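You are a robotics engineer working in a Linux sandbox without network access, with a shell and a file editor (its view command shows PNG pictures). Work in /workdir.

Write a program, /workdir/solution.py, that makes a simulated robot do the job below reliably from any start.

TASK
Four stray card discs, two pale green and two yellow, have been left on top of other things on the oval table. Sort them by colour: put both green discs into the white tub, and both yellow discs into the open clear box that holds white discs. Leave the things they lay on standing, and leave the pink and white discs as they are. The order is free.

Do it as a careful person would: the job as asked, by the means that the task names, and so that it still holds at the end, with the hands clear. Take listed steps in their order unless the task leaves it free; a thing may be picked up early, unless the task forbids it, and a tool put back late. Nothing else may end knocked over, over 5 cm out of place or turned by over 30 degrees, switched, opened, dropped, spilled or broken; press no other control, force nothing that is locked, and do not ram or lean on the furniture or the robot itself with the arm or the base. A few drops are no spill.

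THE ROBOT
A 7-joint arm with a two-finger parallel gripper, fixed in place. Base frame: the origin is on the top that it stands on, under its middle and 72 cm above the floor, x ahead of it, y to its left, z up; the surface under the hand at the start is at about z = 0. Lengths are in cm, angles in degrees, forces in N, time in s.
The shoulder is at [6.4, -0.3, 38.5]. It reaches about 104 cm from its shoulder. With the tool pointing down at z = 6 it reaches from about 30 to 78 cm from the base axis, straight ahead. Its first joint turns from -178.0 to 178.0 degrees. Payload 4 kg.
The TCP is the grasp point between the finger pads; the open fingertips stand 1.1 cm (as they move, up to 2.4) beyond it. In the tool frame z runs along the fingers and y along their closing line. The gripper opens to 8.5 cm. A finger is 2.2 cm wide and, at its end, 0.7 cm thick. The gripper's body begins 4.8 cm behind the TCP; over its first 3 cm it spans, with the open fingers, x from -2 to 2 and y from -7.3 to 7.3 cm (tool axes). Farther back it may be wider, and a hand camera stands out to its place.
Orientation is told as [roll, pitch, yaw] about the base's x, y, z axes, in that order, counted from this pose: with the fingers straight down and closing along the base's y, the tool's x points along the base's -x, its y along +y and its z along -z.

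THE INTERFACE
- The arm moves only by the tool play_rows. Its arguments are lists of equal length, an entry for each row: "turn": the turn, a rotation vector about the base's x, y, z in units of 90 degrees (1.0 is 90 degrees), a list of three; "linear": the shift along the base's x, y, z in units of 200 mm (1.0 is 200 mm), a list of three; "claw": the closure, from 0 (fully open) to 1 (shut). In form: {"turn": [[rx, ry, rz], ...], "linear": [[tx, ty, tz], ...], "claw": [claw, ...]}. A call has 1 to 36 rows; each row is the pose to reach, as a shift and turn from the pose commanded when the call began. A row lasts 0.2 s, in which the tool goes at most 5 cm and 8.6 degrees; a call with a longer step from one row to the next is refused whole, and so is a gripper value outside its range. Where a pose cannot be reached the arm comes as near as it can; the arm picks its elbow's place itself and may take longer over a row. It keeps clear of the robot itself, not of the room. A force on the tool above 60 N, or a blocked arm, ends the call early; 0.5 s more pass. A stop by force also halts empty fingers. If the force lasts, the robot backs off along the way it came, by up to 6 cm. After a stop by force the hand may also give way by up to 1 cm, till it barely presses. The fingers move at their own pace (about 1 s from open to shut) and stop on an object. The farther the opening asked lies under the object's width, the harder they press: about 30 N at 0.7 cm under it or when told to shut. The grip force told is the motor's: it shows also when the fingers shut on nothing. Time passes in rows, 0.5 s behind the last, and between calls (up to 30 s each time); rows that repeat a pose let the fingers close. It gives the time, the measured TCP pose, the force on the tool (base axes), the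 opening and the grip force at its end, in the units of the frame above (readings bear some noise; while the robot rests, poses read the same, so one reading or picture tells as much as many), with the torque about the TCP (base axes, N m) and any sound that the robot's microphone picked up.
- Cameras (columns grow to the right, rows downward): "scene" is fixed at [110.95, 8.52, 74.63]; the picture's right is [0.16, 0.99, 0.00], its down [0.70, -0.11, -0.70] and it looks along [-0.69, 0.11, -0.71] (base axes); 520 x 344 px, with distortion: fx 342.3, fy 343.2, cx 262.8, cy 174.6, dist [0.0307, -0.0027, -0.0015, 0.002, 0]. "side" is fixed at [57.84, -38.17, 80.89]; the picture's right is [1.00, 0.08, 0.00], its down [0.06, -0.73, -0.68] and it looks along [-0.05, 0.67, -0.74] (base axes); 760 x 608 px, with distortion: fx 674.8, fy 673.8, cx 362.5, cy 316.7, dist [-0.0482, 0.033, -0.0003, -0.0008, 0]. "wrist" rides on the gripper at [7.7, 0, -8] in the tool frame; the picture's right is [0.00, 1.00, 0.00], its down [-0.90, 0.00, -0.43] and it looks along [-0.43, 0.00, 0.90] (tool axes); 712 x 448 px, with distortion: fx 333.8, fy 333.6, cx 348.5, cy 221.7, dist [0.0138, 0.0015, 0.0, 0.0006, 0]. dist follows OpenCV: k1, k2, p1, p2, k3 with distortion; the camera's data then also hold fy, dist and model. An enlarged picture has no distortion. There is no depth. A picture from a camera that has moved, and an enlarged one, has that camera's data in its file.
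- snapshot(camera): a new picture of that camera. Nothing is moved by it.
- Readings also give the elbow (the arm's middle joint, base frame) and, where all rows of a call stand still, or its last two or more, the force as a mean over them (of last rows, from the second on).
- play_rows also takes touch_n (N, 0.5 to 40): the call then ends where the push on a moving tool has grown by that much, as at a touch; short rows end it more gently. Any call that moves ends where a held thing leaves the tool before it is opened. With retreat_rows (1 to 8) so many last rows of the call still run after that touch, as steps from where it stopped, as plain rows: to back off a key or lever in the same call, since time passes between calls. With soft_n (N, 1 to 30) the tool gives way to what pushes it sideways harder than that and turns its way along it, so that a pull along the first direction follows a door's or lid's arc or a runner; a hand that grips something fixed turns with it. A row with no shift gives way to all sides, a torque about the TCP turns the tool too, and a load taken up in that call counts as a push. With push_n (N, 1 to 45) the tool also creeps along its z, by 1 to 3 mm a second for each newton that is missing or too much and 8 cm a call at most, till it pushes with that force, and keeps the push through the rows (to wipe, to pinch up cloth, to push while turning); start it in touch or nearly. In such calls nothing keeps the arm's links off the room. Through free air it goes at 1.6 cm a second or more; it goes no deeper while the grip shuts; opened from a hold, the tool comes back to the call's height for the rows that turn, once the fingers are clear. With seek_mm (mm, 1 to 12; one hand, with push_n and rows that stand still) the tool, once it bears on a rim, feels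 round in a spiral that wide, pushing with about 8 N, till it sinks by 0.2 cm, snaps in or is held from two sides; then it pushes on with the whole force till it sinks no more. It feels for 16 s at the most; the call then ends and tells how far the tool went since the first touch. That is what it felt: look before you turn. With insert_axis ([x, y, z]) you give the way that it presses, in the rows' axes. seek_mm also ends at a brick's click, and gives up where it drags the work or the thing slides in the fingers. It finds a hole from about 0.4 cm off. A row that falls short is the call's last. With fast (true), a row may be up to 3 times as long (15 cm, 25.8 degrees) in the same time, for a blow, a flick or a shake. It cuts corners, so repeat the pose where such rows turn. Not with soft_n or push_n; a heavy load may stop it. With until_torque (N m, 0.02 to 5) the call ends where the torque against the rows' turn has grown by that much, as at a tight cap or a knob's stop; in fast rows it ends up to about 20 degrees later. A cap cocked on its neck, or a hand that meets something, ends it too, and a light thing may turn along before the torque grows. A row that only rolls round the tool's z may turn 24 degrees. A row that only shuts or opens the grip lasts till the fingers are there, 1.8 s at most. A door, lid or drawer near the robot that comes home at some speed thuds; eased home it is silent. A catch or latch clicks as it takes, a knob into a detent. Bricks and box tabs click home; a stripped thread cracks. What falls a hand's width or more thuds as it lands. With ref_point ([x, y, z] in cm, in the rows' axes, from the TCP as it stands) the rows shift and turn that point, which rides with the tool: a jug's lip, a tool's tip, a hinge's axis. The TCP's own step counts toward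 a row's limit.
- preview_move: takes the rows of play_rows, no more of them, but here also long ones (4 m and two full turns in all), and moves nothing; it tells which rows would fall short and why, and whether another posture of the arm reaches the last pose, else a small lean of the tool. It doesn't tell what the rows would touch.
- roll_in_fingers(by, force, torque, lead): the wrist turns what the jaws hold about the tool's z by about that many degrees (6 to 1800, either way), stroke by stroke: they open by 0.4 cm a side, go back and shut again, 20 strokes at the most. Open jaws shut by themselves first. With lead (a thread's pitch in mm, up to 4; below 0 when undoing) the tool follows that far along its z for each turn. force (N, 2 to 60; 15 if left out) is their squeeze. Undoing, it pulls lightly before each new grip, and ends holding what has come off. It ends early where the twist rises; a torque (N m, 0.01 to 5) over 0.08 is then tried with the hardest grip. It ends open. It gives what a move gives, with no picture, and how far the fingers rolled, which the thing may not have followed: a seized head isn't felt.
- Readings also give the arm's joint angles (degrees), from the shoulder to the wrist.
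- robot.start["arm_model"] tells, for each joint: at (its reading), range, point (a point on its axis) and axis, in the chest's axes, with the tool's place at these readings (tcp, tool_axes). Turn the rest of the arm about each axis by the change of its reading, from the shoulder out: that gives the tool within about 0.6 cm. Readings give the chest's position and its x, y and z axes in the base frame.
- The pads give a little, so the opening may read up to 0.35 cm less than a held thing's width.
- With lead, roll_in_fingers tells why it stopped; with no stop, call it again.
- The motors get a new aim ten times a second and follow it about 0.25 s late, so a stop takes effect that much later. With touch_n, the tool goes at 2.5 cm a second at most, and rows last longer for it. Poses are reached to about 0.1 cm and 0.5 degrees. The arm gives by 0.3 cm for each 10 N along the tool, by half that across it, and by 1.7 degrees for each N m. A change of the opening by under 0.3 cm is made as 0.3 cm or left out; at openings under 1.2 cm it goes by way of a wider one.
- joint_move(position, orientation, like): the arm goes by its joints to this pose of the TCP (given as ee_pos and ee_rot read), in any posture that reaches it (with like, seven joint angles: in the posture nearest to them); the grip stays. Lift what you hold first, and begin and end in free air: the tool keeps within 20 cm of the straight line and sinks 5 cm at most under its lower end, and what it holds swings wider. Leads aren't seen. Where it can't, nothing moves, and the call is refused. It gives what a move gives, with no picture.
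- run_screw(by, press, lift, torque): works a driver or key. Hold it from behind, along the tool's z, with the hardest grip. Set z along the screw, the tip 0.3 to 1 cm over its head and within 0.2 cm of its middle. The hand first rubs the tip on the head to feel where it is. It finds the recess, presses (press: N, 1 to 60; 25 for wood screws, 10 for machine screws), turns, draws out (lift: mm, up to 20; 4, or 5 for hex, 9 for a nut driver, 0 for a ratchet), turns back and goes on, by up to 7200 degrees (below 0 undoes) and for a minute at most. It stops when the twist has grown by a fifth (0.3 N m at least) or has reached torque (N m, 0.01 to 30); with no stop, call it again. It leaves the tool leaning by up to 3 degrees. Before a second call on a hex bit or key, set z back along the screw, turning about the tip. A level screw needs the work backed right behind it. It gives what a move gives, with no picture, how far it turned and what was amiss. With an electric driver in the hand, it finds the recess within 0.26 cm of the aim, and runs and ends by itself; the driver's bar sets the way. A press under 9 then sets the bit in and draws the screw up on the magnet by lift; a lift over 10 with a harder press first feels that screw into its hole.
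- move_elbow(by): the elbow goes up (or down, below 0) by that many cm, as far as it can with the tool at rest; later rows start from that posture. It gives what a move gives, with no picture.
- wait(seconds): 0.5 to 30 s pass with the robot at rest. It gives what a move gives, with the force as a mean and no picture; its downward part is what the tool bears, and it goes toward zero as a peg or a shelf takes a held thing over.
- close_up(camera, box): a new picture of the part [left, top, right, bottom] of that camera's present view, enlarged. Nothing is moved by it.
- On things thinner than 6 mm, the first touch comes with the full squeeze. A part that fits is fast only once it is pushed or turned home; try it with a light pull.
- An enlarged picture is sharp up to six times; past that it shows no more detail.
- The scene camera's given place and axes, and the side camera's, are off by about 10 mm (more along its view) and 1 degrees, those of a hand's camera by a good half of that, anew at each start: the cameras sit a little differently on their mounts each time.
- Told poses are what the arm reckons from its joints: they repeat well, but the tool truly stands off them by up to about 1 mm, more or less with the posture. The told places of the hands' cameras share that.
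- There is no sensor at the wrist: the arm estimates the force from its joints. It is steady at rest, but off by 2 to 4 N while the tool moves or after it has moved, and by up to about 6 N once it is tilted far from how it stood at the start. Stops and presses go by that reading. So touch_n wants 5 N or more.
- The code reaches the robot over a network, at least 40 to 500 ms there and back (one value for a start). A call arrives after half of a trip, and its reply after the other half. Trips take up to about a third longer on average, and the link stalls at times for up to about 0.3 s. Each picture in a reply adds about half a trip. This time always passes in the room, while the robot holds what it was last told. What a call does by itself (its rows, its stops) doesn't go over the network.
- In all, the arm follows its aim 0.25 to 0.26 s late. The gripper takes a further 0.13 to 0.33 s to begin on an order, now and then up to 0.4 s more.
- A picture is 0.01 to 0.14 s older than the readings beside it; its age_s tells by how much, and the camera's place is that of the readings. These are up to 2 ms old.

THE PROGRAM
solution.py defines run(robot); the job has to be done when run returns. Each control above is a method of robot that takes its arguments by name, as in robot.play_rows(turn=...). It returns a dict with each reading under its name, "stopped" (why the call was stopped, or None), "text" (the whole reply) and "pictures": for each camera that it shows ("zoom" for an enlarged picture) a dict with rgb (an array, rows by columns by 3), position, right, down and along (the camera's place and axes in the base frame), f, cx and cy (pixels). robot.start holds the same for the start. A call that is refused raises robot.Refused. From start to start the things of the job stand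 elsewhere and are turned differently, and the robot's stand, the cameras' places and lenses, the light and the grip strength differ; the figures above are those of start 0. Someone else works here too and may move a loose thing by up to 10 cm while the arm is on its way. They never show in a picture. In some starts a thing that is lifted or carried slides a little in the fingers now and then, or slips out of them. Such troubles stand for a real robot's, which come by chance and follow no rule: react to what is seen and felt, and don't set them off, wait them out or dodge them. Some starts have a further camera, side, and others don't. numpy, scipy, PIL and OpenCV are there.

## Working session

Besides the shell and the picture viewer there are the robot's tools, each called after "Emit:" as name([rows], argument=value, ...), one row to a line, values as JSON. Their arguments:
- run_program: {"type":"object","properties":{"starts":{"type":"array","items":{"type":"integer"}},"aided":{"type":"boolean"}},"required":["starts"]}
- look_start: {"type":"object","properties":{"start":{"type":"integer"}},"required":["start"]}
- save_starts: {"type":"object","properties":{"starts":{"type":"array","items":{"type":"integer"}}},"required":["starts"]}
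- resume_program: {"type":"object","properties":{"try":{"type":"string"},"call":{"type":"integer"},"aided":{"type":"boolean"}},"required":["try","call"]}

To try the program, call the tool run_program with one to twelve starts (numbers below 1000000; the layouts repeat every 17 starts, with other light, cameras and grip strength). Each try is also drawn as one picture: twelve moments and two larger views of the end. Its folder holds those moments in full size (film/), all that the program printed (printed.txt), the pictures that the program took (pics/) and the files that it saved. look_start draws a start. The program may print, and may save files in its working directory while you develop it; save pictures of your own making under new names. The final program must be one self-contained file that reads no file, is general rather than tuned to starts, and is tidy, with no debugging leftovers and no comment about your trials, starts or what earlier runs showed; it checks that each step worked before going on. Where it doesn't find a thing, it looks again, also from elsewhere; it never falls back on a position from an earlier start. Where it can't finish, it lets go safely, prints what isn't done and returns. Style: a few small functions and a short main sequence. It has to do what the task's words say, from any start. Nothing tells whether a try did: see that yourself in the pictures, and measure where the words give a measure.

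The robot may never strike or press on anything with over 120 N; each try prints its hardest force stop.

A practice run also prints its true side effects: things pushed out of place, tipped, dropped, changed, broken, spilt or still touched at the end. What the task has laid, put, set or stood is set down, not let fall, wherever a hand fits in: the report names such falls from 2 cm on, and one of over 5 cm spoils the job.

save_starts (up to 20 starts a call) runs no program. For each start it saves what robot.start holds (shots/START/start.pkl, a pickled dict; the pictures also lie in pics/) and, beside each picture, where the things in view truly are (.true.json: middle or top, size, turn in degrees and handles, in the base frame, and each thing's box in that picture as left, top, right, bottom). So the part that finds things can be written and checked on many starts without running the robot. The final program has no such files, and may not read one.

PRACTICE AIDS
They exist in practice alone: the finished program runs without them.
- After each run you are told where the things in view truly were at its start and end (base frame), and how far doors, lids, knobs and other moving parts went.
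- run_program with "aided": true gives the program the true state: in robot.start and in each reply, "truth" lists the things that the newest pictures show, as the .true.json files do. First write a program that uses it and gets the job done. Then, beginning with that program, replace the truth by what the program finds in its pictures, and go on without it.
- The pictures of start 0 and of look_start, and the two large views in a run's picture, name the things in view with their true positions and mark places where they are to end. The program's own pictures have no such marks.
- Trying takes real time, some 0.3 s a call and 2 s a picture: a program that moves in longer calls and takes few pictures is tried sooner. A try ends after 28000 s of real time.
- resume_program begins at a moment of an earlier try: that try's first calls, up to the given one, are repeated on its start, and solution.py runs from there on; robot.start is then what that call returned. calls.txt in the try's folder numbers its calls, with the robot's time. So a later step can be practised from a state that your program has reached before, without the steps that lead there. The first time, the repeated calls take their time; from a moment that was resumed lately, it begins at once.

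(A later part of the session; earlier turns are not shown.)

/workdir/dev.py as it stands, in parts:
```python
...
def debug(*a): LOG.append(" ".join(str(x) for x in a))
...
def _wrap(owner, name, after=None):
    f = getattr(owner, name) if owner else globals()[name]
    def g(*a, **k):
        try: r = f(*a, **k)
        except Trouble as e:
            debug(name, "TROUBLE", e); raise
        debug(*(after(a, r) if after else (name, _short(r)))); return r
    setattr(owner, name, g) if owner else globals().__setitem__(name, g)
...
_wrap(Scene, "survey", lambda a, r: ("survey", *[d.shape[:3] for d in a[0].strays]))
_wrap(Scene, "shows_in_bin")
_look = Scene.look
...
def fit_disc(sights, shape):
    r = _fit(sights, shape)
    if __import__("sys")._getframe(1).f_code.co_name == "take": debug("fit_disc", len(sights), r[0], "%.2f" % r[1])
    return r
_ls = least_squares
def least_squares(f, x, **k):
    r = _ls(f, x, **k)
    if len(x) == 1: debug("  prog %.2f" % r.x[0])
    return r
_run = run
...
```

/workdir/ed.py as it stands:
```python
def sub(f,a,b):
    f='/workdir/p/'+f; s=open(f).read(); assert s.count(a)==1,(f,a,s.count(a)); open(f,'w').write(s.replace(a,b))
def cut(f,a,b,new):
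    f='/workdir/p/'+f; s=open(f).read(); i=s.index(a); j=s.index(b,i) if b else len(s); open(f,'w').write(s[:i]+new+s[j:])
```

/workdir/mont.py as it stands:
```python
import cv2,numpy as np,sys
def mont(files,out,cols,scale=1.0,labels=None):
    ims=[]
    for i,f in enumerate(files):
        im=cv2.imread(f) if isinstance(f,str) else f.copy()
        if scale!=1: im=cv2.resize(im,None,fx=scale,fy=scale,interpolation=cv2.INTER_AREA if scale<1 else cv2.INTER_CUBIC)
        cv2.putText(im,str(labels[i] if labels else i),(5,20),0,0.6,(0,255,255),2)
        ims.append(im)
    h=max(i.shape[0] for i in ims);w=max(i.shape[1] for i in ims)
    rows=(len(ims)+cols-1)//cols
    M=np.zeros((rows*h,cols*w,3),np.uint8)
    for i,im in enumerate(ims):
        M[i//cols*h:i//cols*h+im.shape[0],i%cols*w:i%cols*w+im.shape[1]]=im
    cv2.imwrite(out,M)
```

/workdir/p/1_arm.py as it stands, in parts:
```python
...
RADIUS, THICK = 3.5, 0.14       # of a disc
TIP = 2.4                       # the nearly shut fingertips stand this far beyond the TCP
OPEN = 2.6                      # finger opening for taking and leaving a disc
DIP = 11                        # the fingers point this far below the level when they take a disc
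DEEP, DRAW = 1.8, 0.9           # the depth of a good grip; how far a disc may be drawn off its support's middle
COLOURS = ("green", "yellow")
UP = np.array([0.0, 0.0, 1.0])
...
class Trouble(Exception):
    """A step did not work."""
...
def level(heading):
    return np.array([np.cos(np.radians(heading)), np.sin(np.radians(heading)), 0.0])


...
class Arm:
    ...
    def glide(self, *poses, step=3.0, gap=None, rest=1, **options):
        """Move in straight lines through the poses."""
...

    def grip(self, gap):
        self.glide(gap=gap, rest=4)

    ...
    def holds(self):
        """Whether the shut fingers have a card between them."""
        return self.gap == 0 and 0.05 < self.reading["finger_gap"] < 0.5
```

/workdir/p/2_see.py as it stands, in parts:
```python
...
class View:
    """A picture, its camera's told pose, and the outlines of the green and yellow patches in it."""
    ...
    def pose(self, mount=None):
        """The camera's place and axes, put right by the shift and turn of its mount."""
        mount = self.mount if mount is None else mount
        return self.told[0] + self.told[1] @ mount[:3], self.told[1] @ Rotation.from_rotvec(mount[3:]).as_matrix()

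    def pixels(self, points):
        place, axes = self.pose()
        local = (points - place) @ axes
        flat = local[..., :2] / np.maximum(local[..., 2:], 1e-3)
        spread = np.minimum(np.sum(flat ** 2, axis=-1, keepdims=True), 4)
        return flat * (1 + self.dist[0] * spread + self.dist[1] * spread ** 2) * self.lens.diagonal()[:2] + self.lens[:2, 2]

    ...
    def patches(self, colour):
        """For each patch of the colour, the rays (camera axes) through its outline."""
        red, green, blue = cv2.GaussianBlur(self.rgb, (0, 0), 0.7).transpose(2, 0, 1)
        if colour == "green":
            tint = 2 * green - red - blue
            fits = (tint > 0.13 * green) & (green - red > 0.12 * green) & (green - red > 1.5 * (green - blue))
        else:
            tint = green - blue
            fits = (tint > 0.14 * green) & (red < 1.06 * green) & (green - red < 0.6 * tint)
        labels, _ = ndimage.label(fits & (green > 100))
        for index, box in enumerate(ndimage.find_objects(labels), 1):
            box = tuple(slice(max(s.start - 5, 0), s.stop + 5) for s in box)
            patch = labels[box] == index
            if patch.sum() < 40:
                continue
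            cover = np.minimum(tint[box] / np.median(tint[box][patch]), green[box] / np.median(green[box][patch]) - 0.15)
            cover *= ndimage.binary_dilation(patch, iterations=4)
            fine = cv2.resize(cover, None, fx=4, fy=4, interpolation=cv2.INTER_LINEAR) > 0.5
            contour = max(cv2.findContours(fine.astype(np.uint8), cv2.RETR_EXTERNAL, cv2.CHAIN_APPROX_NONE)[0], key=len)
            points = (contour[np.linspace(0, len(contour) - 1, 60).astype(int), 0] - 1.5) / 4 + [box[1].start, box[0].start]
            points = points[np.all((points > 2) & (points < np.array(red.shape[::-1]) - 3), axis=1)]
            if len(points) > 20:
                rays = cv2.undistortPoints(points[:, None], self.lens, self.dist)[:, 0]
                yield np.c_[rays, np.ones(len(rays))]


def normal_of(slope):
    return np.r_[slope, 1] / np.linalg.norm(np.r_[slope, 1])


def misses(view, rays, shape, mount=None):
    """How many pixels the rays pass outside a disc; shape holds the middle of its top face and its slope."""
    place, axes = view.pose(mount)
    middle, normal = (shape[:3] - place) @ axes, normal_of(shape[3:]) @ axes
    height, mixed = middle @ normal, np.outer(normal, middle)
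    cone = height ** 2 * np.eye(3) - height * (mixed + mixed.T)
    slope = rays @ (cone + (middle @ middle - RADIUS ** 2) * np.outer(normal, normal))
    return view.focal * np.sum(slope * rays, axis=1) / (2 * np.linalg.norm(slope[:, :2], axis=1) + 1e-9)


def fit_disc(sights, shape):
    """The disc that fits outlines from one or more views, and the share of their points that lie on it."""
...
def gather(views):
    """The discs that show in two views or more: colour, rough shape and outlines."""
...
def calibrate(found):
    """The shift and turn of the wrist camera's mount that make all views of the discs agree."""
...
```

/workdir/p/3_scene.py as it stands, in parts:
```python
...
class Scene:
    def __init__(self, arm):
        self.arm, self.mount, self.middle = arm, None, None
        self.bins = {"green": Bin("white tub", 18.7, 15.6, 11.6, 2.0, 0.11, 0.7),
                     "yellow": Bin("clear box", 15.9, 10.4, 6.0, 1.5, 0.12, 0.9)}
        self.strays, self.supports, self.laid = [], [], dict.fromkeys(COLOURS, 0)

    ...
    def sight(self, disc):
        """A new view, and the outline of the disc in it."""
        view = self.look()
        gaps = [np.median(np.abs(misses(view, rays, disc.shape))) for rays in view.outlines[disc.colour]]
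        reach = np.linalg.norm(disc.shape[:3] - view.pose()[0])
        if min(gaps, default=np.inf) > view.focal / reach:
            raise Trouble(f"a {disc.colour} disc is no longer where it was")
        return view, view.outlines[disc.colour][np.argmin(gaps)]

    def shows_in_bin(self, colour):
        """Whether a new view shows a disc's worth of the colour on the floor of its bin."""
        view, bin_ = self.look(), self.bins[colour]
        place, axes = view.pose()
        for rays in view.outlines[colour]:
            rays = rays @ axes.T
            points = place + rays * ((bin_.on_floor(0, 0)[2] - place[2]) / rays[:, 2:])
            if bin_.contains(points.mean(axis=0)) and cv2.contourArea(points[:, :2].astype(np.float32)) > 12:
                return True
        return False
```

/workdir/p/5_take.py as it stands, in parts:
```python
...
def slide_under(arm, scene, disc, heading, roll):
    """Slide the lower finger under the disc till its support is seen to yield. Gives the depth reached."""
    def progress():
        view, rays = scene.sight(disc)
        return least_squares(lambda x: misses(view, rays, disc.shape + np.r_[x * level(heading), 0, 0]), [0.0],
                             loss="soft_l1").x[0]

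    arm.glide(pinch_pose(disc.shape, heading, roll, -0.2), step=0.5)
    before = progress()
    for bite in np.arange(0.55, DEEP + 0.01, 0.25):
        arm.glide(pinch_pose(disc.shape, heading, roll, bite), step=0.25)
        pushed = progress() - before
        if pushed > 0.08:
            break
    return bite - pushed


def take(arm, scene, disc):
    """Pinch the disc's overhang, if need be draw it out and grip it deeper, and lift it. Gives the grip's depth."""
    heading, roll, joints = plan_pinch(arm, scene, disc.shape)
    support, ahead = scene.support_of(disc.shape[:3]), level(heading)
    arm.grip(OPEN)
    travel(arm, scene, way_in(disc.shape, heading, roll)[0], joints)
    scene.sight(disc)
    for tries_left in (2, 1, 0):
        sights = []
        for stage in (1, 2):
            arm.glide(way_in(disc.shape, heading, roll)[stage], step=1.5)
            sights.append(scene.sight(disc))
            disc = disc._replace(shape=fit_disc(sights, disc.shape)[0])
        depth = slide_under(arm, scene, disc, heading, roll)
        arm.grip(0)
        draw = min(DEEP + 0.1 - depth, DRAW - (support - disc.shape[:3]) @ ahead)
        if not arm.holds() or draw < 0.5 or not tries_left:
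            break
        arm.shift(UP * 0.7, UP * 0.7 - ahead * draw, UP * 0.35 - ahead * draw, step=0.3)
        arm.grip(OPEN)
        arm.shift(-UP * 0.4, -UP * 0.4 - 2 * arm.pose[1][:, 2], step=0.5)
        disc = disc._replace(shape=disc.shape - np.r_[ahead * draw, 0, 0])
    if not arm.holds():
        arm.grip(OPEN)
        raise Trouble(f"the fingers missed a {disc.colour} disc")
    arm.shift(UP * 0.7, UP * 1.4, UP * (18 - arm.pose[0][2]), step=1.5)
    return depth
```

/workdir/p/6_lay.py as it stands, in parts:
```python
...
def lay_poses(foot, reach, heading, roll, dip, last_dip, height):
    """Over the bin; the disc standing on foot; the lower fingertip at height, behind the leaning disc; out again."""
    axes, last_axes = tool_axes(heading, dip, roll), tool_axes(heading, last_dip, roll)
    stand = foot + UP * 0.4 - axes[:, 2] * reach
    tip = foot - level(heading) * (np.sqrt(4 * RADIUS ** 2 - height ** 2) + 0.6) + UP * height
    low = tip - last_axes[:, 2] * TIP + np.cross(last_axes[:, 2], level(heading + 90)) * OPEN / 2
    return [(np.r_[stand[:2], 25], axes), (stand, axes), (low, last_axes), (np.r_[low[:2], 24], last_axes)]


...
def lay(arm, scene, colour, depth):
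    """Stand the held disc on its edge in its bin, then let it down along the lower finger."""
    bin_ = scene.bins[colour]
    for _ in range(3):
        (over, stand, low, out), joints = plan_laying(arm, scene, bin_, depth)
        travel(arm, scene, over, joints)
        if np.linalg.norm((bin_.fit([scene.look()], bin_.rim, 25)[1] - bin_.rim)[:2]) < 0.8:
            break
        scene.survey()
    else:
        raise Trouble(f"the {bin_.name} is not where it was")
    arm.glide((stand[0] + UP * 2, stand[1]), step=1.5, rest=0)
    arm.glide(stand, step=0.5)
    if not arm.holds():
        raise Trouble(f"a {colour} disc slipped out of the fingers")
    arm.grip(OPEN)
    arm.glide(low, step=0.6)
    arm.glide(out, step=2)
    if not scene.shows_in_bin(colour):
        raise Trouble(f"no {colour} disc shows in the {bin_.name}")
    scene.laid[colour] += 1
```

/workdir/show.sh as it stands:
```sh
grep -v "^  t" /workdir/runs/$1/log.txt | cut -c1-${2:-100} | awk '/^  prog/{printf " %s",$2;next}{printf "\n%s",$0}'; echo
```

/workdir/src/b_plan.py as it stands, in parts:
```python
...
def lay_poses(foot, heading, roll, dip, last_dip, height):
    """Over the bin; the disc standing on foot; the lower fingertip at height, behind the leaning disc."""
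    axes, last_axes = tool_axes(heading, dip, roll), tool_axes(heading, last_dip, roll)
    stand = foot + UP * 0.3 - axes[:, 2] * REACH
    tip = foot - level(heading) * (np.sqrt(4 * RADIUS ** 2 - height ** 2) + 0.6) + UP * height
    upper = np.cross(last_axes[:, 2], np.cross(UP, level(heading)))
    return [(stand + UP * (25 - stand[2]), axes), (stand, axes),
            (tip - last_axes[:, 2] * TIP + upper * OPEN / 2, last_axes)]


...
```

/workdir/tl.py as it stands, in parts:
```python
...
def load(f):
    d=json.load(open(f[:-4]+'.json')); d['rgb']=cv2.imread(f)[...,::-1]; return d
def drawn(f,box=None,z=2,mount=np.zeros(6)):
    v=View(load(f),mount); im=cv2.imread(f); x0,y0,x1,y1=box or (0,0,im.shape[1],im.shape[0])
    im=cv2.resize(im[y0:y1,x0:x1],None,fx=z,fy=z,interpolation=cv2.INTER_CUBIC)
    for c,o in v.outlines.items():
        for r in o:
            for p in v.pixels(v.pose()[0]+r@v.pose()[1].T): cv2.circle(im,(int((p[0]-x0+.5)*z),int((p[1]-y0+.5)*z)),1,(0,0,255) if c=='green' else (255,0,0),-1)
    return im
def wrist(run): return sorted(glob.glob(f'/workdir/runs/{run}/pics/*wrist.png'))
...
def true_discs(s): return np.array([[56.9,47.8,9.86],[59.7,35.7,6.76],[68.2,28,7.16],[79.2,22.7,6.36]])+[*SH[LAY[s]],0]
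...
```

```bash
cd /workdir && sh show.sh 012_start8 110 | grep -v "^fit \|plan_laying" ; grep -n -B3 -A2 "TROUBLE" runs/012_start8/log.txt | cut -c1-140 | head -12; grep "^take\|^fit .*" runs/012_start{4,12}/log.txt -h | cut -c1-20 | tr '\n' ';'
```

```text
calibrate [-0.13 -0.17  0.33  0.    0.   -0.  ]
survey [53.36 44.3   9.9 ] [56.22 32.25  6.8 ] [75.67 19.15  6.37] [64.68 24.47  7.2 ]
plan_pinch (25.37 90 [ -0.07  46.85 -16.71  96.6   13.88 -10.64  94.49])
fit_disc 1 [76.03 19.11  6.25 -0.    0.  ] 1.00
TRUTH [([75.7, 19.1, 6.3], 0)]
fit_disc 2 [75.79 19.1   6.38  0.    0.  ] 0.97 0.02 0.07
TRUTH [([75.9, 19.2, 6.3], 0)] 0.27
slide_under 0.55
fit_disc 1 [75.43 18.75  6.24 -0.    0.  ] 1.00
TRUTH [([75.1, 18.7, 6.3], 0)]
fit_disc 2 [75.16 18.78  6.37  0.    0.  ] 0.94 0.10 0.15 0.21
slide_under 0.69
take 0.69
TRUTH [([53.5, -2.3, 20.6], 62)]
shows_in_bin True
survey [53.38 44.33  9.78] [56.22 32.28  6.72] [64.7  24.47  7.07]
plan_pinch (32.62 90 [  5.78  39.14 -15.4  113.96  13.86 -20.68  93.9 ])
fit_disc 1 [64.98 24.43  7.07 -0.    0.  ] 1.00
TRUTH [([64.7, 24.4, 7.1], 0)]
fit_disc 2 [64.78 24.43  7.17  0.    0.  ] 1.00 0.06
TRUTH [([64.9, 24.5, 7.1], 0)] 0.30
slide_under 0.31
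fit_disc 1 [64.27 23.92  7.08 -0.05 -0.04] 1.00
TRUTH [([63.9, 23.8, 7.1], 10)]
fit_disc 2 [64.46 23.92  7.1  -0.15 -0.1 ] 0.59 0.01 0.15
slide_under 0.41
take 0.41
TRUTH [([53.9, -2.6, 20.5], 74)]
shows_in_bin True
survey [53.37 44.27  9.9 ] [56.22 32.26  6.8 ]
plan_pinch (52.71 90 [ -0.5   41.1  -29.66 117.78  27.73 -19.2   97.63])
fit_disc 1 [56.5  32.31  6.67 -0.   -0.  ] 1.00
TRUTH [([56.2, 32.2, 6.7], 0)]
fit_disc 2 [56.25 32.18  6.82  0.    0.  ] 0.97 -0.01
TRUTH [([56.3, 32.2, 6.7], 0)] 0.09
slide_under 0.45
fit_disc 1 [56.06 31.69  6.68 -0.   -0.  ] 1.00
TRUTH [([55.8, 31.5, 6.7], 0)]
fit_disc 2 [55.87 31.6   6.79  0.    0.  ] 1.00 0.10 0.11 0.22
slide_under 0.67
arrive TROUBLE the arm stopped short (stopped in row 9: the held thing left the tool; the commanded pose is no
take TROUBLE the arm stopped short (stopped in row 9: the held thing left the tool; the commanded pose is now 
survey [53.39 44.26  9.88] [50.98 25.63  0.44]
plan_pinch (53.03 270 [ 24.88  36.83 -17.69 110.57  14.36 -14.7  -86.97])
fit_disc 1 [53.43 44.49  9.81  0.   -0.  ] 1.00
TRUTH [([53.4, 44.2, 9.8], 0)]
fit_disc 2 [53.41 44.32  9.9   0.    0.  ] 0.99 0.05 0.11 0.15
slide_under 0.71
fit_disc 1 [52.93 43.75  9.81  0.   -0.  ] 1.00
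TRUTH [([52.9, 43.4, 9.8], 0)]
fit_disc 2 [52.9  43.61  9.89  0.    0.  ] 1.00 0.02 0.05 0.08 0.10 0.25
slide_under 1.07
take 1.07
TRUTH [([33.2, 44.5, 20.7], 104)]
shows_in_bin True
survey [50.99 25.65  0.4 ]
143-  prog 0.22
144-slide_under 0.67
145-  t252.0 [52.95 27.76  7.93] [0.2, -1.0, 1.0] 0.16 [ -8.  88. -16. 120.  51. -81. 122.]
146:arrive TROUBLE the arm stopped short (stopped in row 9: the held thing left the tool; the commanded pose is now the measured one)
147:take TROUBLE the arm stopped short (stopped in row 9: the held thing left the tool; the commanded pose is now the measured one)
148-  t256.3 [50.53 24.65 20.78] [0.1, 0.4, -3.4] 0.0 [-14.  69. -18. 137.  50. -79. 120.]
149-  t259.0 [50.53 24.65 20.78] [0.2, 0.1, -2.8] 8.53 [-14.  69. -18. 137.  50. -79. 120.]
fit white tub 0.93 [;fit clear box 0.92 [;take 0.91;fit clear box 0.81 [;fit white tub 0.93 [;fit clear box 0.92 [;take 0.57;fit clear box 0.87 [;fit white tub 0.94 [;fit clear box 0.92 [;take 0.45;fit white tub 0.76 [;fit white tub 0.94 [;fit clear box 0.92 [;take 0.96;fit white tub 0.83 [;fit white tub 0.93 [;fit clear box 0.93 [;fit white tub 0.83 [;fit clear box 0.94 [;take 1.11;fit clear box 0.88 [;fit white tub 0.83 [;fit clear box 0.94 [;take 0.90;fit clear box 0.88 [;fit white tub 0.82 [;fit clear box 0.95 [;take 1.32;fit white tub 0.80 [;fit white tub 0.83 [;fit clear box 0.94 [;take 1.15;fit white tub 0.81 [;fit white tub 0.82 [;fit clear box 0.95 [;
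```

```bash
cd /workdir && python3 - <<'E'
from tl import *
fs=wrist('012_start8'); m=np.array([-0.13,-0.17,0.33,0,0,0])
print([f[-13:-10] for f in fs[-18:]])
h=level(53.03); shape=np.array([52.9,43.61,9.89,0,0])
np.set_printoptions(precision=3)
for f in fs[-13:-5]:
    d=load(f); v=View(d,m); r=min(v.outlines['green'],key=lambda r:np.median(np.abs(misses(v,r,shape))))
    x=least_squares(lambda x:misses(v,r,shape+np.r_[x*h,0,0]),[0.],loss='soft_l1'); s5,sh=fit_disc([(v,r)],shape)
    px=v.pixels(v.pose()[0]+r@v.pose()[1].T)
    print(f[-13:-10],d['position'],d['age_s'],'t %.2f res %.2f'%(x.x[0],np.abs(x.fun).mean()),s5,'ends %.1f %.1f'%(px[:,1].min(),px[:,1].max()),len(r))
mont([drawn(f,(280,130,440,420),3) for f in fs[-11:-7]],'m1.png',4)
E
```

```text
['171', '173', '175', '177', '179', '181', '188', '190', '192', '194', '196', '198', '201', '206', '213', '216', '219', '221']
181 [51.9, 29.59, 12.57] 0.024 t 1.07 res 0.88 [53.43  44.463  9.901  0.006 -0.004] ends 177.1 339.1 60
188 [49.44, 26.23, 18.12] 0.024 t 0.01 res 0.33 [52.924 43.75   9.816  0.003 -0.002] ends 152.4 279.1 60
190 [50.24, 27.4, 12.89] 0.039 t 0.02 res 0.30 [52.895 43.702  9.884  0.002 -0.004] ends 163.6 307.6 60
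192 [50.86, 28.05, 12.81] 0.043 t 0.04 res 0.27 [52.92  43.689  9.885  0.003 -0.004] ends 171.1 322.9 60
194 [51.24, 28.66, 12.64] 0.038 t 0.06 res 0.46 [52.937 43.735  9.88   0.006 -0.005] ends 174.6 334.4 60
196 [51.39, 28.82, 12.65] 0.021 t 0.09 res 0.70 [52.907 43.681  9.895  0.005 -0.004] ends 177.1 339.4 60
198 [51.62, 28.99, 12.6] 0.028 t 0.11 res 1.24 [52.932 43.71   9.877  0.006 -0.005] ends 180.4 345.9 60
201 [51.7, 29.27, 12.55] 0.035 t 0.28 res 2.01 [52.887 43.716  9.897  0.006 -0.005] ends 181.1 349.1 60
```

View /workdir/m1.png

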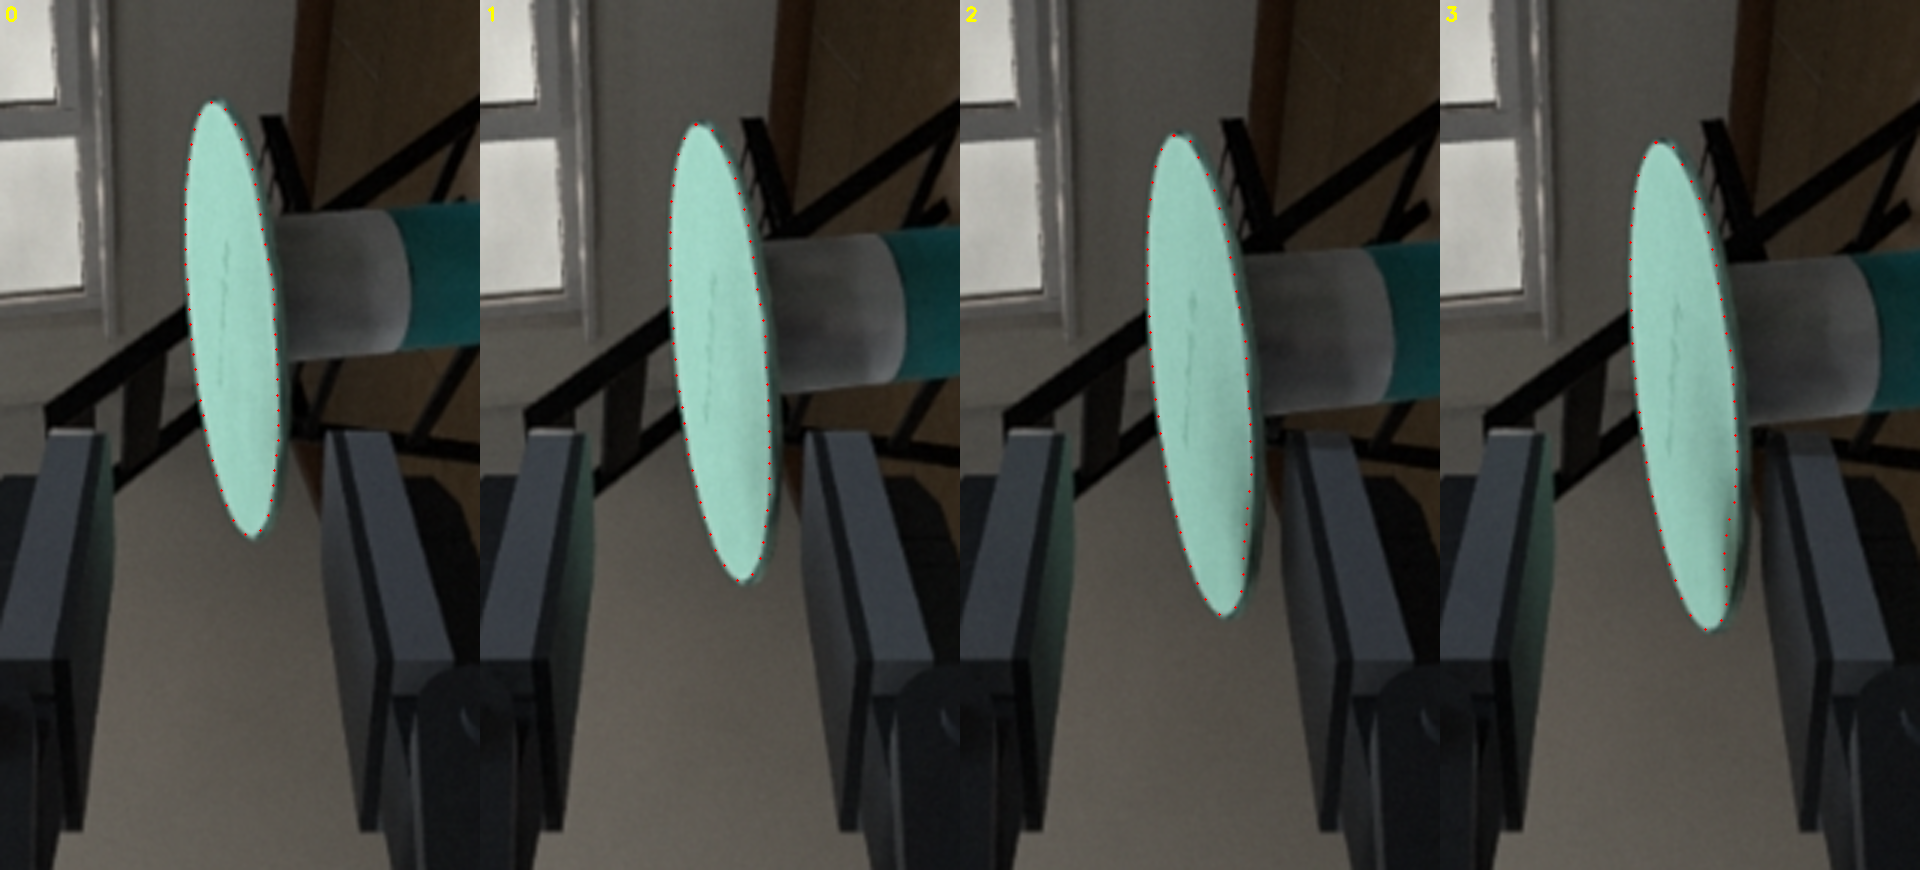

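```bash
cd /workdir && python3 - <<'E'
from ed import *
cut('2_see.py',"            cover = np.minimum(","            contour =",'''            light = cv2.dilate(green[box] * patch, np.ones((9, 9))) + 1
            cover = np.minimum(TW * tint[box] / np.median(tint[box][patch]), green[box] / light) * (light > 1)
            fine = cv2.resize(cover, None, fx=4, fy=4, interpolation=cv2.INTER_LINEAR) > TH
''')
sub('2_see.py',"(middle @ middle - RADIUS ** 2)","(middle @ middle - FACE ** 2)")
E
cat > tv7.py <<'E'
import tl
from tl import *
from multiprocessing import Pool
def one(a):
    s,tl.TW,tl.TH,tl.FACE=a
    T=true_discs(s); fs=wrist(f'008_start{s}')
    V=[View(load(f)) for f in fs[1:7]]; m=calibrate(gather(V)); out=[]
    for d in range(4 if s not in (8,12) else 1):
        p=T[3-d]; c='yellow' if d<2 else 'green'; sh=np.r_[p,0,0]; sights=[]; e=[]
        for k in (0,1,2):
            v=View(load(fs[7+11*d+k]),m); r=min(v.outlines[c],key=lambda r:np.median(np.abs(misses(v,r,sh)))); sights.append((v,r))
        h=v.told[1]@[0,.43,.9]; h[2]=0; h/=np.linalg.norm(h)
        f=[fit_disc(x,sh)[0] for x in (sights[:2],sights[1:2],sights[2:])]
        out.append([(f[0][:3]-p)@h,f[0][2]-p[2],np.degrees(f[0][3:]@h[:2]),(f[1][:3]-p)@h,(f[2]-f[1])[:3]@h,d])
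    return out
with Pool(2) as P:
  for a in ((1.4,.7,3.45),(2,.7,3.45),(1.4,.62,3.47),(1.4,.78,3.44)):
    n=np.vstack(P.map(one,[(s,*a) for s in (0,2,3,4,5,6,7,9,10,11)]))
    print(a,'mean',n.mean(0)[:5],'sd',n.std(0)[:5],'step by disc',[n[n[:,5]==d,4].mean().round(2).item() for d in range(4)],'glue max',np.abs(n[n[:,5]==3,4]).max().round(2))
E
OMP_NUM_THREADS=1 python3 tv7.py
```

```text
(1.4, 0.7, 3.45) mean [-0.04  0.05  0.16  1.13 -1.02] sd [0.08 0.05 0.15 6.54 6.45] step by disc [-0.01, -4.09, 0.01, 0.01] glue max 0.05
(2, 0.7, 3.45) mean [-0.05  0.05  0.14  1.11 -1.09] sd [0.08 0.05 0.15 6.51 6.93] step by disc [-0.01, -4.39, 0.01, 0.01] glue max 0.06
(1.4, 0.62, 3.47) mean [-0.06  0.05 -0.02  0.07  0.11] sd [0.08 0.05 0.18 0.09 0.54] step by disc [-0.01, 0.39, 0.03, 0.02] glue max 0.06
(1.4, 0.78, 3.44) mean [-0.02  0.04  0.39  0.2  -0.04] sd [0.09 0.05 0.14 0.35 0.22] step by disc [-0.03, -0.12, -0.0, -0.02] glue max 0.07
```

```bash
cd /workdir && python3 - <<'E'
from ed import *
cut('2_see.py',"        labels, _ = ndimage.label(","def normal_of",'''        fits &= green > 100
        labels, _ = ndimage.label(cv2.morphologyEx(fits.astype(np.uint8), cv2.MORPH_CLOSE, np.ones((3, 3))))
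        for index, box in enumerate(ndimage.find_objects(labels), 1):
            box = tuple(slice(max(s.start - 5, 0), s.stop + 5) for s in box)
            patch = (labels[box] == index) & fits[box]
            if patch.sum() < 40:
                continue
            light = cv2.dilate(green[box] * patch, np.ones((9, 9))) + 1
            cover = np.minimum(1.4 * tint[box] / np.median(tint[box][patch]), green[box] / light) * (light > 1)
            points = convex_edge(cover) + [box[1].start, box[0].start]
            points = points[np.all((points > 2) & (points < np.array(red.shape[::-1]) - 3), axis=1)]
            if len(points) > 20:
                rays = cv2.undistortPoints(points[:, None], self.lens, self.dist)[:, 0]
                yield np.c_[rays, np.ones(len(rays))]


def convex_edge(cover):
    """Points, to a fraction of a pixel, where the edge of the covered area runs along its convex hull."""
    fine = (cv2.resize(cover, None, fx=4, fy=4, interpolation=cv2.INTER_LINEAR) > 0.68).astype(np.uint8)
    edge = np.vstack(cv2.findContours(fine, cv2.RETR_EXTERNAL, cv2.CHAIN_APPROX_NONE)[0] or [np.zeros((1, 1, 2), int)])
    band = cv2.polylines(np.zeros_like(fine), [cv2.convexHull(edge)], True, 1, 5)
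    edge = edge[band[edge[:, 0, 1], edge[:, 0, 0]] > 0, 0]
    return (edge[::len(edge) // 80 + 1] - 1.5) / 4


''')
sub('2_see.py',"(middle @ middle - FACE ** 2)","(middle @ middle - FACE ** 2)")
sub('1_arm.py',"TIP = 2.4 ","FACE = 3.45                     # the radius of a disc's face, inside its bevel\nTIP = 2.4 ")
E
sed -i 's/for a in ((1.4,.7,3.45),.*/for a in ((1.4,.7,3.45),(1.4,.7,3.47)):/' tv7.py; OMP_NUM_THREADS=1 python3 tv7.py; python3 - <<'E'
from tl import *
mont([drawn(wrist(f'008_start{s}')[7+11+k],(290,140,400,390),3) for s,k in ((0,1),(4,1),(7,1),(7,2),(10,2))],'m1.png',5)
E
```

```text
(1.4, 0.7, 3.45) mean [-0.05  0.05  0.09  0.08  0.  ] sd [0.08 0.05 0.15 0.11 0.07] step by disc [-0.02, 0.01, 0.01, 0.01] glue max 0.06
(1.4, 0.7, 3.47) mean [-0.06  0.05  0.18  0.14 -0.01] sd [0.08 0.05 0.16 0.11 0.07] step by disc [-0.03, 0.0, 0.0, 0.0] glue max 0.06
```

View /workdir/m1.png

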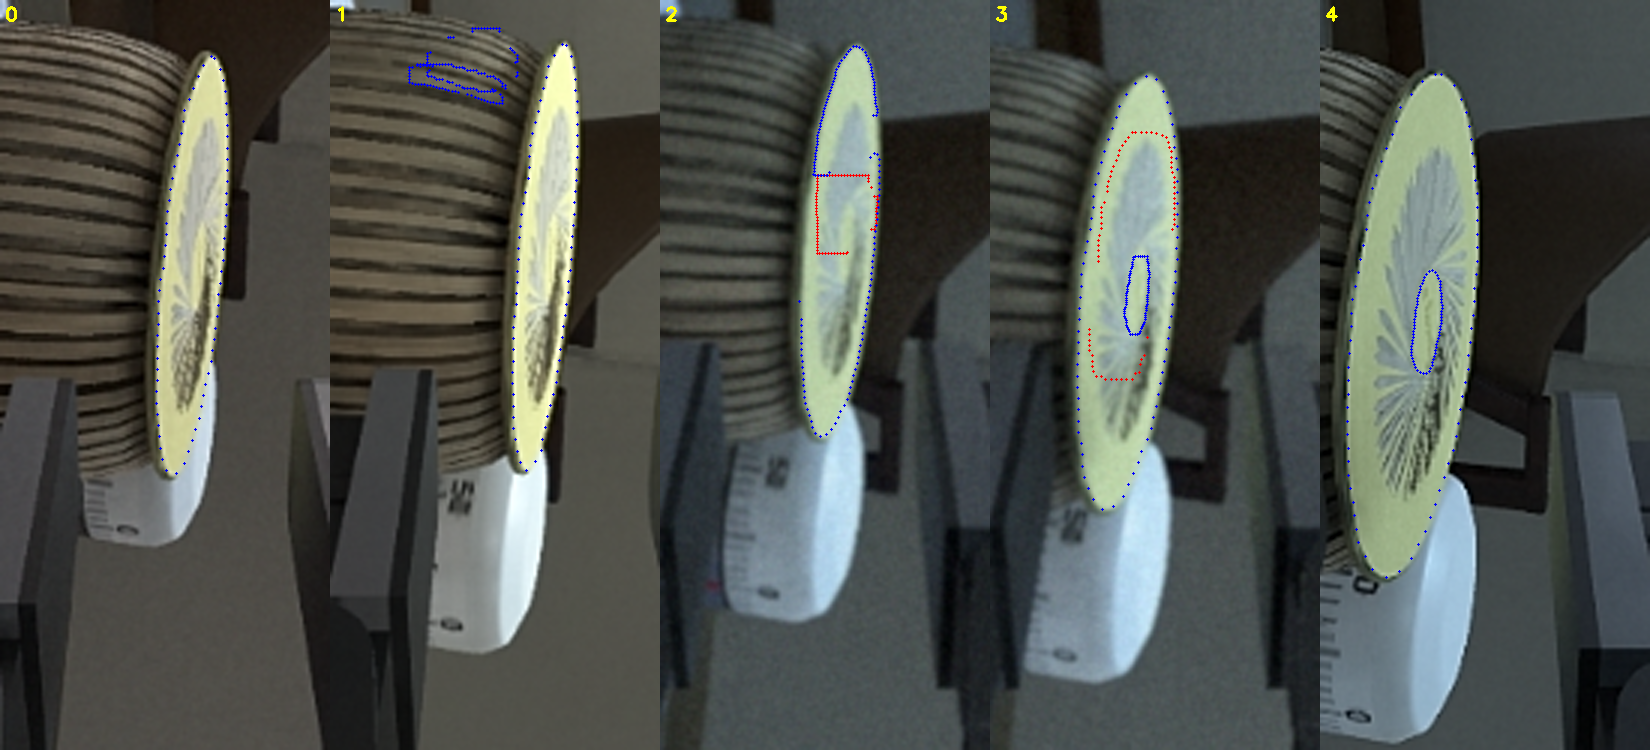

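```bash
cd /workdir && python3 - <<'E'
from ed import *
sub('2_see.py',"fits = (tint > 0.14 * green) & (red < 1.06 * green) & (green - red < 0.6 * tint)","fits = (tint > 0.11 * green) & (red < 1.06 * green) & (red > blue)")
E
python3 - <<'E'
from tl import *
fs=wrist('012_start12'); import re
m=np.array([float(x) for x in re.findall(r'-?[\d.]+',open('runs/012_start12/log.txt').read().split('calibrate')[1].split('\n')[0])])
m=calibrate(gather([View(load(f)) for f in fs[1:8]]))
v=View(load(fs[-1]),m)
xs=np.arange(8,88,1/12); ys=np.arange(64,-18,-1/12)
G=np.stack(np.meshgrid(xs,ys,[0.6]),-1)[:,:,0]; px=v.pixels(G).astype(np.float32)
im=cv2.remap(cv2.imread(fs[-1]),px[...,0],px[...,1],cv2.INTER_CUBIC); im=(255*(im/255.)**.6).astype(np.uint8)
for x in range(10,88,10): cv2.line(im,((x-8)*12,0),((x-8)*12,2000),(0,255,255),1); cv2.putText(im,str(x),((x-8)*12+2,14),0,.5,(0,255,255),1)
for y in range(-10,64,10): cv2.line(im,(0,(64-y)*12),(2000,(64-y)*12),(0,255,255),1); cv2.putText(im,str(y),(2,(64-y)*12-3),0,.5,(0,255,255),1)
cv2.imwrite('m1.png',im); print(v.pose()[0])
E
```

```text
[37.35 30.98 56.61]
```

View /workdir/m1.png

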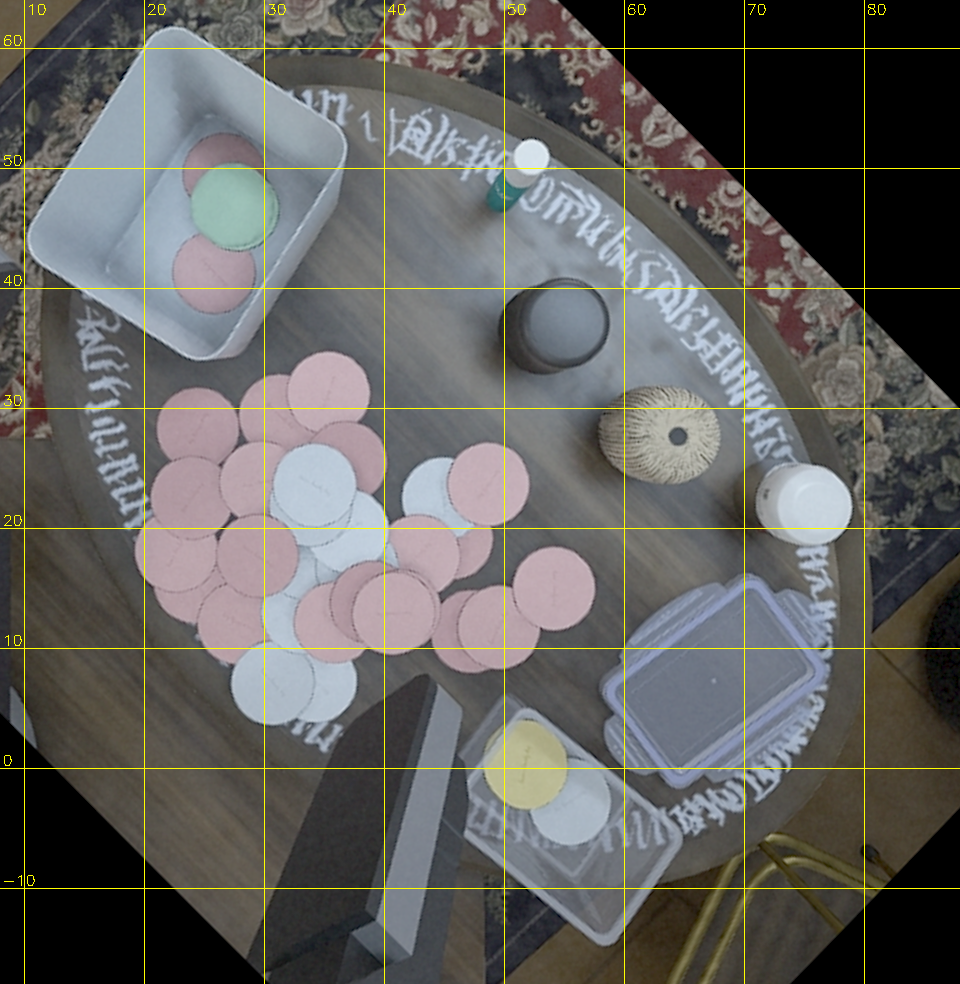

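```bash
cd /workdir && python3 - <<'E'
from ed import *
sub('5_take.py','''        view, rays = scene.sight(disc)
        return least_squares(lambda x: misses(view, rays, disc.shape + np.r_[x * level(heading), 0, 0]), [0.0],
                             loss="soft_l1").x[0]
''','''        return fit_disc([scene.sight(disc)], disc.shape)[0][:3] @ level(heading)
''')
sub('5_take.py','if pushed > 0.08:','if pushed > 0.14:')
sub('5_take.py','return bite - pushed','return bite - max(pushed, 0)')
sub('5_take.py','if not arm.holds() or draw < 0.5 or not tries_left:','if not arm.holds() or draw < 0.45 or not tries_left:')
sub('1_arm.py',"DEEP, DRAW = 1.8, 0.9 ","DEEP, DRAW = 1.8, 0.8 ")
cut('3_scene.py','        gaps = [np.median','    def shows_in_bin','''        scale = view.focal / np.linalg.norm(disc.shape[:3] - view.pose()[0])
        outlines = [rays for rays in view.outlines[disc.colour] if view.focal * np.ptp(rays, axis=0).max() > 4 * scale]
        gaps = [np.median(np.abs(misses(view, rays, disc.shape))) / scale for rays in outlines]
        if min(gaps, default=np.inf) > 1:
            raise Trouble(f"a {disc.colour} disc is no longer where it was")
        return view, outlines[np.argmin(gaps)]

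''')
sub('3_scene.py','2.0, 0.11, 0.7)','2.0, 0.11, 0.55)')
sub('3_scene.py','1.5, 0.12, 0.9)','1.5, 0.12, 0.7)')
sub('6_lay.py','foot + UP * 0.4','foot + UP * 0.3')
sub('6_lay.py','''    arm.glide(stand, step=0.5)
''','''    arm.feel(stand)
''')
sub('1_arm.py','''    def grip(self, gap):''','''    def feel(self, pose, force=8):
        """Move slowly toward the pose. Tells whether a touch ended the move."""
        try:
            self.glide(pose, step=0.3, touch_n=force)
        except Trouble:
            return True
        return False

    def grip(self, gap):''')
s=open('dev.py').read()
s=s.replace('''    if __import__("sys")._getframe(1).f_code.co_name == "take": debug("fit_disc", len(sights), r[0], "%.2f" % r[1])
''','''    who = __import__("sys")._getframe(1).f_code.co_name
    if who == "take" and len(sights) > 1: debug("fit_disc", r[0], "%.2f" % r[1])
    if who == "progress": debug("  prog %.2f" % ((r[0] - shape)[:2] @ level(__import__("sys")._getframe(2).f_locals["heading"])[:2]))
''').replace('_wrap(Scene, "shows_in_bin")','_wrap(Scene, "shows_in_bin"); _wrap(Arm, "feel")')
s=s.replace('''    if len(x) == 1: debug("  prog %.2f" % r.x[0])\n''','')
open('dev.py','w').write(s)
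E
sh build.sh
```

```text
729 solution.py
```

Emit:
run_program(starts=[7,8], aided=true)

```text
start 7: the program ran to its end; ended at 453 s after 222 calls; force stops 0; side effects: none; picture: runs/013_start7/film.png
truly, at the start (base frame, cm): card disc middle [72.1, 22.6, 6.3], turned -45.0 degrees; purple-seal clip box middle [53.2, -1.3, 3.4], turned -39.0 degrees; card disc middle [61.2, 27.9, 7.1], turned -45.0 degrees; card disc middle [52.7, 35.7, 6.7], turned -45.0 degrees; storage tub middle [26.3, 44.6, 5.8], turned -32.0 degrees; card disc middle [49.9, 47.7, 9.8], turned -45.0 degrees; card disc middle [49.7, 11.7, 0.2], turned 63.0 degrees; card disc middle [47.4, 11.3, 0.1], turned 36.0 degrees; card disc middle [40.8, 13.0, 0.7], turned -178.0 degrees; card disc middle [41.4, 13.1, 0.6], turned -75.0 degrees; card disc middle [54.3, 14.9, 0.2], turned -90.0 degrees; card disc middle [42.9, 17.7, 0.3], turned 47.0 degrees; card disc middle [39.0, 13.9, 0.7], turned 123.0 degrees; card disc middle [45.7, 19.1, 0.1], turned -180.0 degrees; card disc middle [45.0, 22.4, 0.2], turned -82.0 degrees; card disc middle [48.8, 23.7, 0.3], turned -126.0 degrees
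truly, at the end (base frame, cm): card disc middle [54.7, -1.7, 1.2], turned -127.0 degrees; purple-seal clip box middle [53.2, -1.3, 3.4], turned -39.0 degrees; card disc middle [55.4, -2.2, 1.3], turned 26.0 degrees; card disc middle [27.0, 46.9, 0.5], turned -56.0 degrees; storage tub middle [26.3, 44.6, 5.8], turned -32.0 degrees; card disc middle [28.1, 46.6, 0.7], turned -69.0 degrees
truly, parts that move: dial turns from 0 (shut) to 355 (open) degrees: 0 at the start, 0 to 1 on the way, 1 at the end; purple lid two-dot clip turns from 90 (shut) to 0 (open) degrees: -5 at the start, -5 to -5 on the way, -5 at the end; purple lid one-dot clip turns from 90 (shut) to 0 (open) degrees: -4 at the start, -4 to -4 on the way, -4 at the end; purple lid four-dot clip turns from 90 (shut) to 0 (open) degrees: 6 at the start, 6 to 6 on the way, 6 at the end; purple lid three-dot clip turns from 90 (shut) to 0 (open) degrees: 12 at the start, 12 to 12 on the way, 12 at the end
{'green': 2, 'yellow': 2} []

start 8: the program ran to its end; ended at 372 s after 174 calls; force stops 0; side effects: yellow disc was dropped, not set down; card disc was let fall 38 cm into its place; picture: runs/013_start8/film.png
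truly, at the start (base frame, cm): card disc middle [75.7, 19.1, 6.3], turned -45.0 degrees; purple-seal clip box middle [56.7, -4.9, 3.4], turned -39.0 degrees; card disc middle [64.7, 24.4, 7.1], turned -45.0 degrees; card disc middle [56.2, 32.2, 6.7], turned -45.0 degrees; storage tub middle [29.8, 41.1, 5.8], turned -32.0 degrees; card disc middle [53.4, 44.2, 9.8], turned -45.0 degrees; glue stick cap middle [53.4, 44.2, 8.3], turned -45.0 degrees; card disc middle [29.3, 37.8, 0.4], turned 134.0 degrees; card disc middle [34.8, 25.8, 0.1], turned -43.0 degrees; card disc middle [38.9, 27.7, 0.2], turned -109.0 degrees; card disc middle [27.9, 24.7, 0.1], turned -118.0 degrees; card disc middle [33.3, 20.2, 0.3], turned 13.0 degrees; card disc middle [37.8, 20.1, 0.6], turned -29.0 degrees; card disc middle [30.2, 46.0, 0.4], turned 140.0 degrees; card disc middle [40.3, 21.9, 0.2], turned 115.0 degrees; card disc middle [27.5, 18.9, 0.3], turned 55.0 degrees
truly, at the end (base frame, cm): card disc middle [42.2, 27.2, 0.3], turned -151.0 degrees; purple-seal clip box middle [56.7, -4.8, 3.4], turned -39.0 degrees; card disc middle [58.3, -5.3, 1.2], turned -137.0 degrees; card disc middle [56.2, 32.2, 6.7], turned -45.0 degrees; storage tub middle [29.8, 41.1, 5.8], turned -32.0 degrees; card disc middle [53.4, 44.2, 9.8], turned -45.0 degrees; ball of twine middle [65.0, 24.6, 3.5], turned -46.0 degrees; dial middle [76.2, 19.3, 4.8], turned to 0.0 degrees (shut 0.0, open 355.0); flask cup middle [56.6, 32.5, 3.3], turned -45.0 degrees; kitchen timer middle [76.2, 19.3, 1.7], turned -44.0 degrees; card disc middle [52.3, 20.1, 0.3], turned -126.0 degrees; purple lid two-dot clip middle [67.1, 9.0, 0.9], turned to -5.0 degrees (shut 90.0, open 0.0); glue stick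 cap middle [53.4, 44.2, 8.3], turned -45.0 degrees; card disc middle [57.8, 11.4, 0.2], turned -90.0 degrees; card disc middle [48.6, 18.9, 0.2], turned -82.0 degrees; card disc middle [49.2, 15.6, 0.1], turned -180.0 degrees
truly, parts that move: dial turns from 0 (shut) to 355 (open) degrees: 0 at the start, 0 to 0 on the way, 0 at the end; purple lid two-dot clip turns from 90 (shut) to 0 (open) degrees: -5 at the start, -5 to -5 on the way, -5 at the end; purple lid one-dot clip turns from 90 (shut) to 0 (open) degrees: -4 at the start, -4 to -4 on the way, -4 at the end; purple lid four-dot clip turns from 90 (shut) to 0 (open) degrees: 6 at the start, 6 to 6 on the way, 6 at the end; purple lid three-dot clip turns from 90 (shut) to 0 (open) degrees: 12 at the start, 12 to 12 on the way, 12 at the end
Trouble: the arm refused a move (it found no way there; nothing moved)
Trouble: a yellow disc is no longer where it was
Trouble: a yellow disc is no longer where it was
Trouble: a yellow disc is no longer where it was
Trouble: a yellow disc is no longer where it was
Trouble: a yellow disc is no longer where it was
Trouble: a yellow disc is no longer where it was
{'green': 0, 'yellow': 1} [Disc(colour='green', shape=array([53.4 , 44.3 ,  9.83,  0.  ,  0.  ])), Disc(colour='green', shape=array([56.22, 32.26,  6.79,  0.01,  0.01])), Disc(colour='yellow', shape=array([64.81, 24.56,  5.21,  0.16,  0.07])), Disc(colour='yellow', shape=array([42.27, 27.29,  0.3 ,  0.07,  0.06]))]
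```

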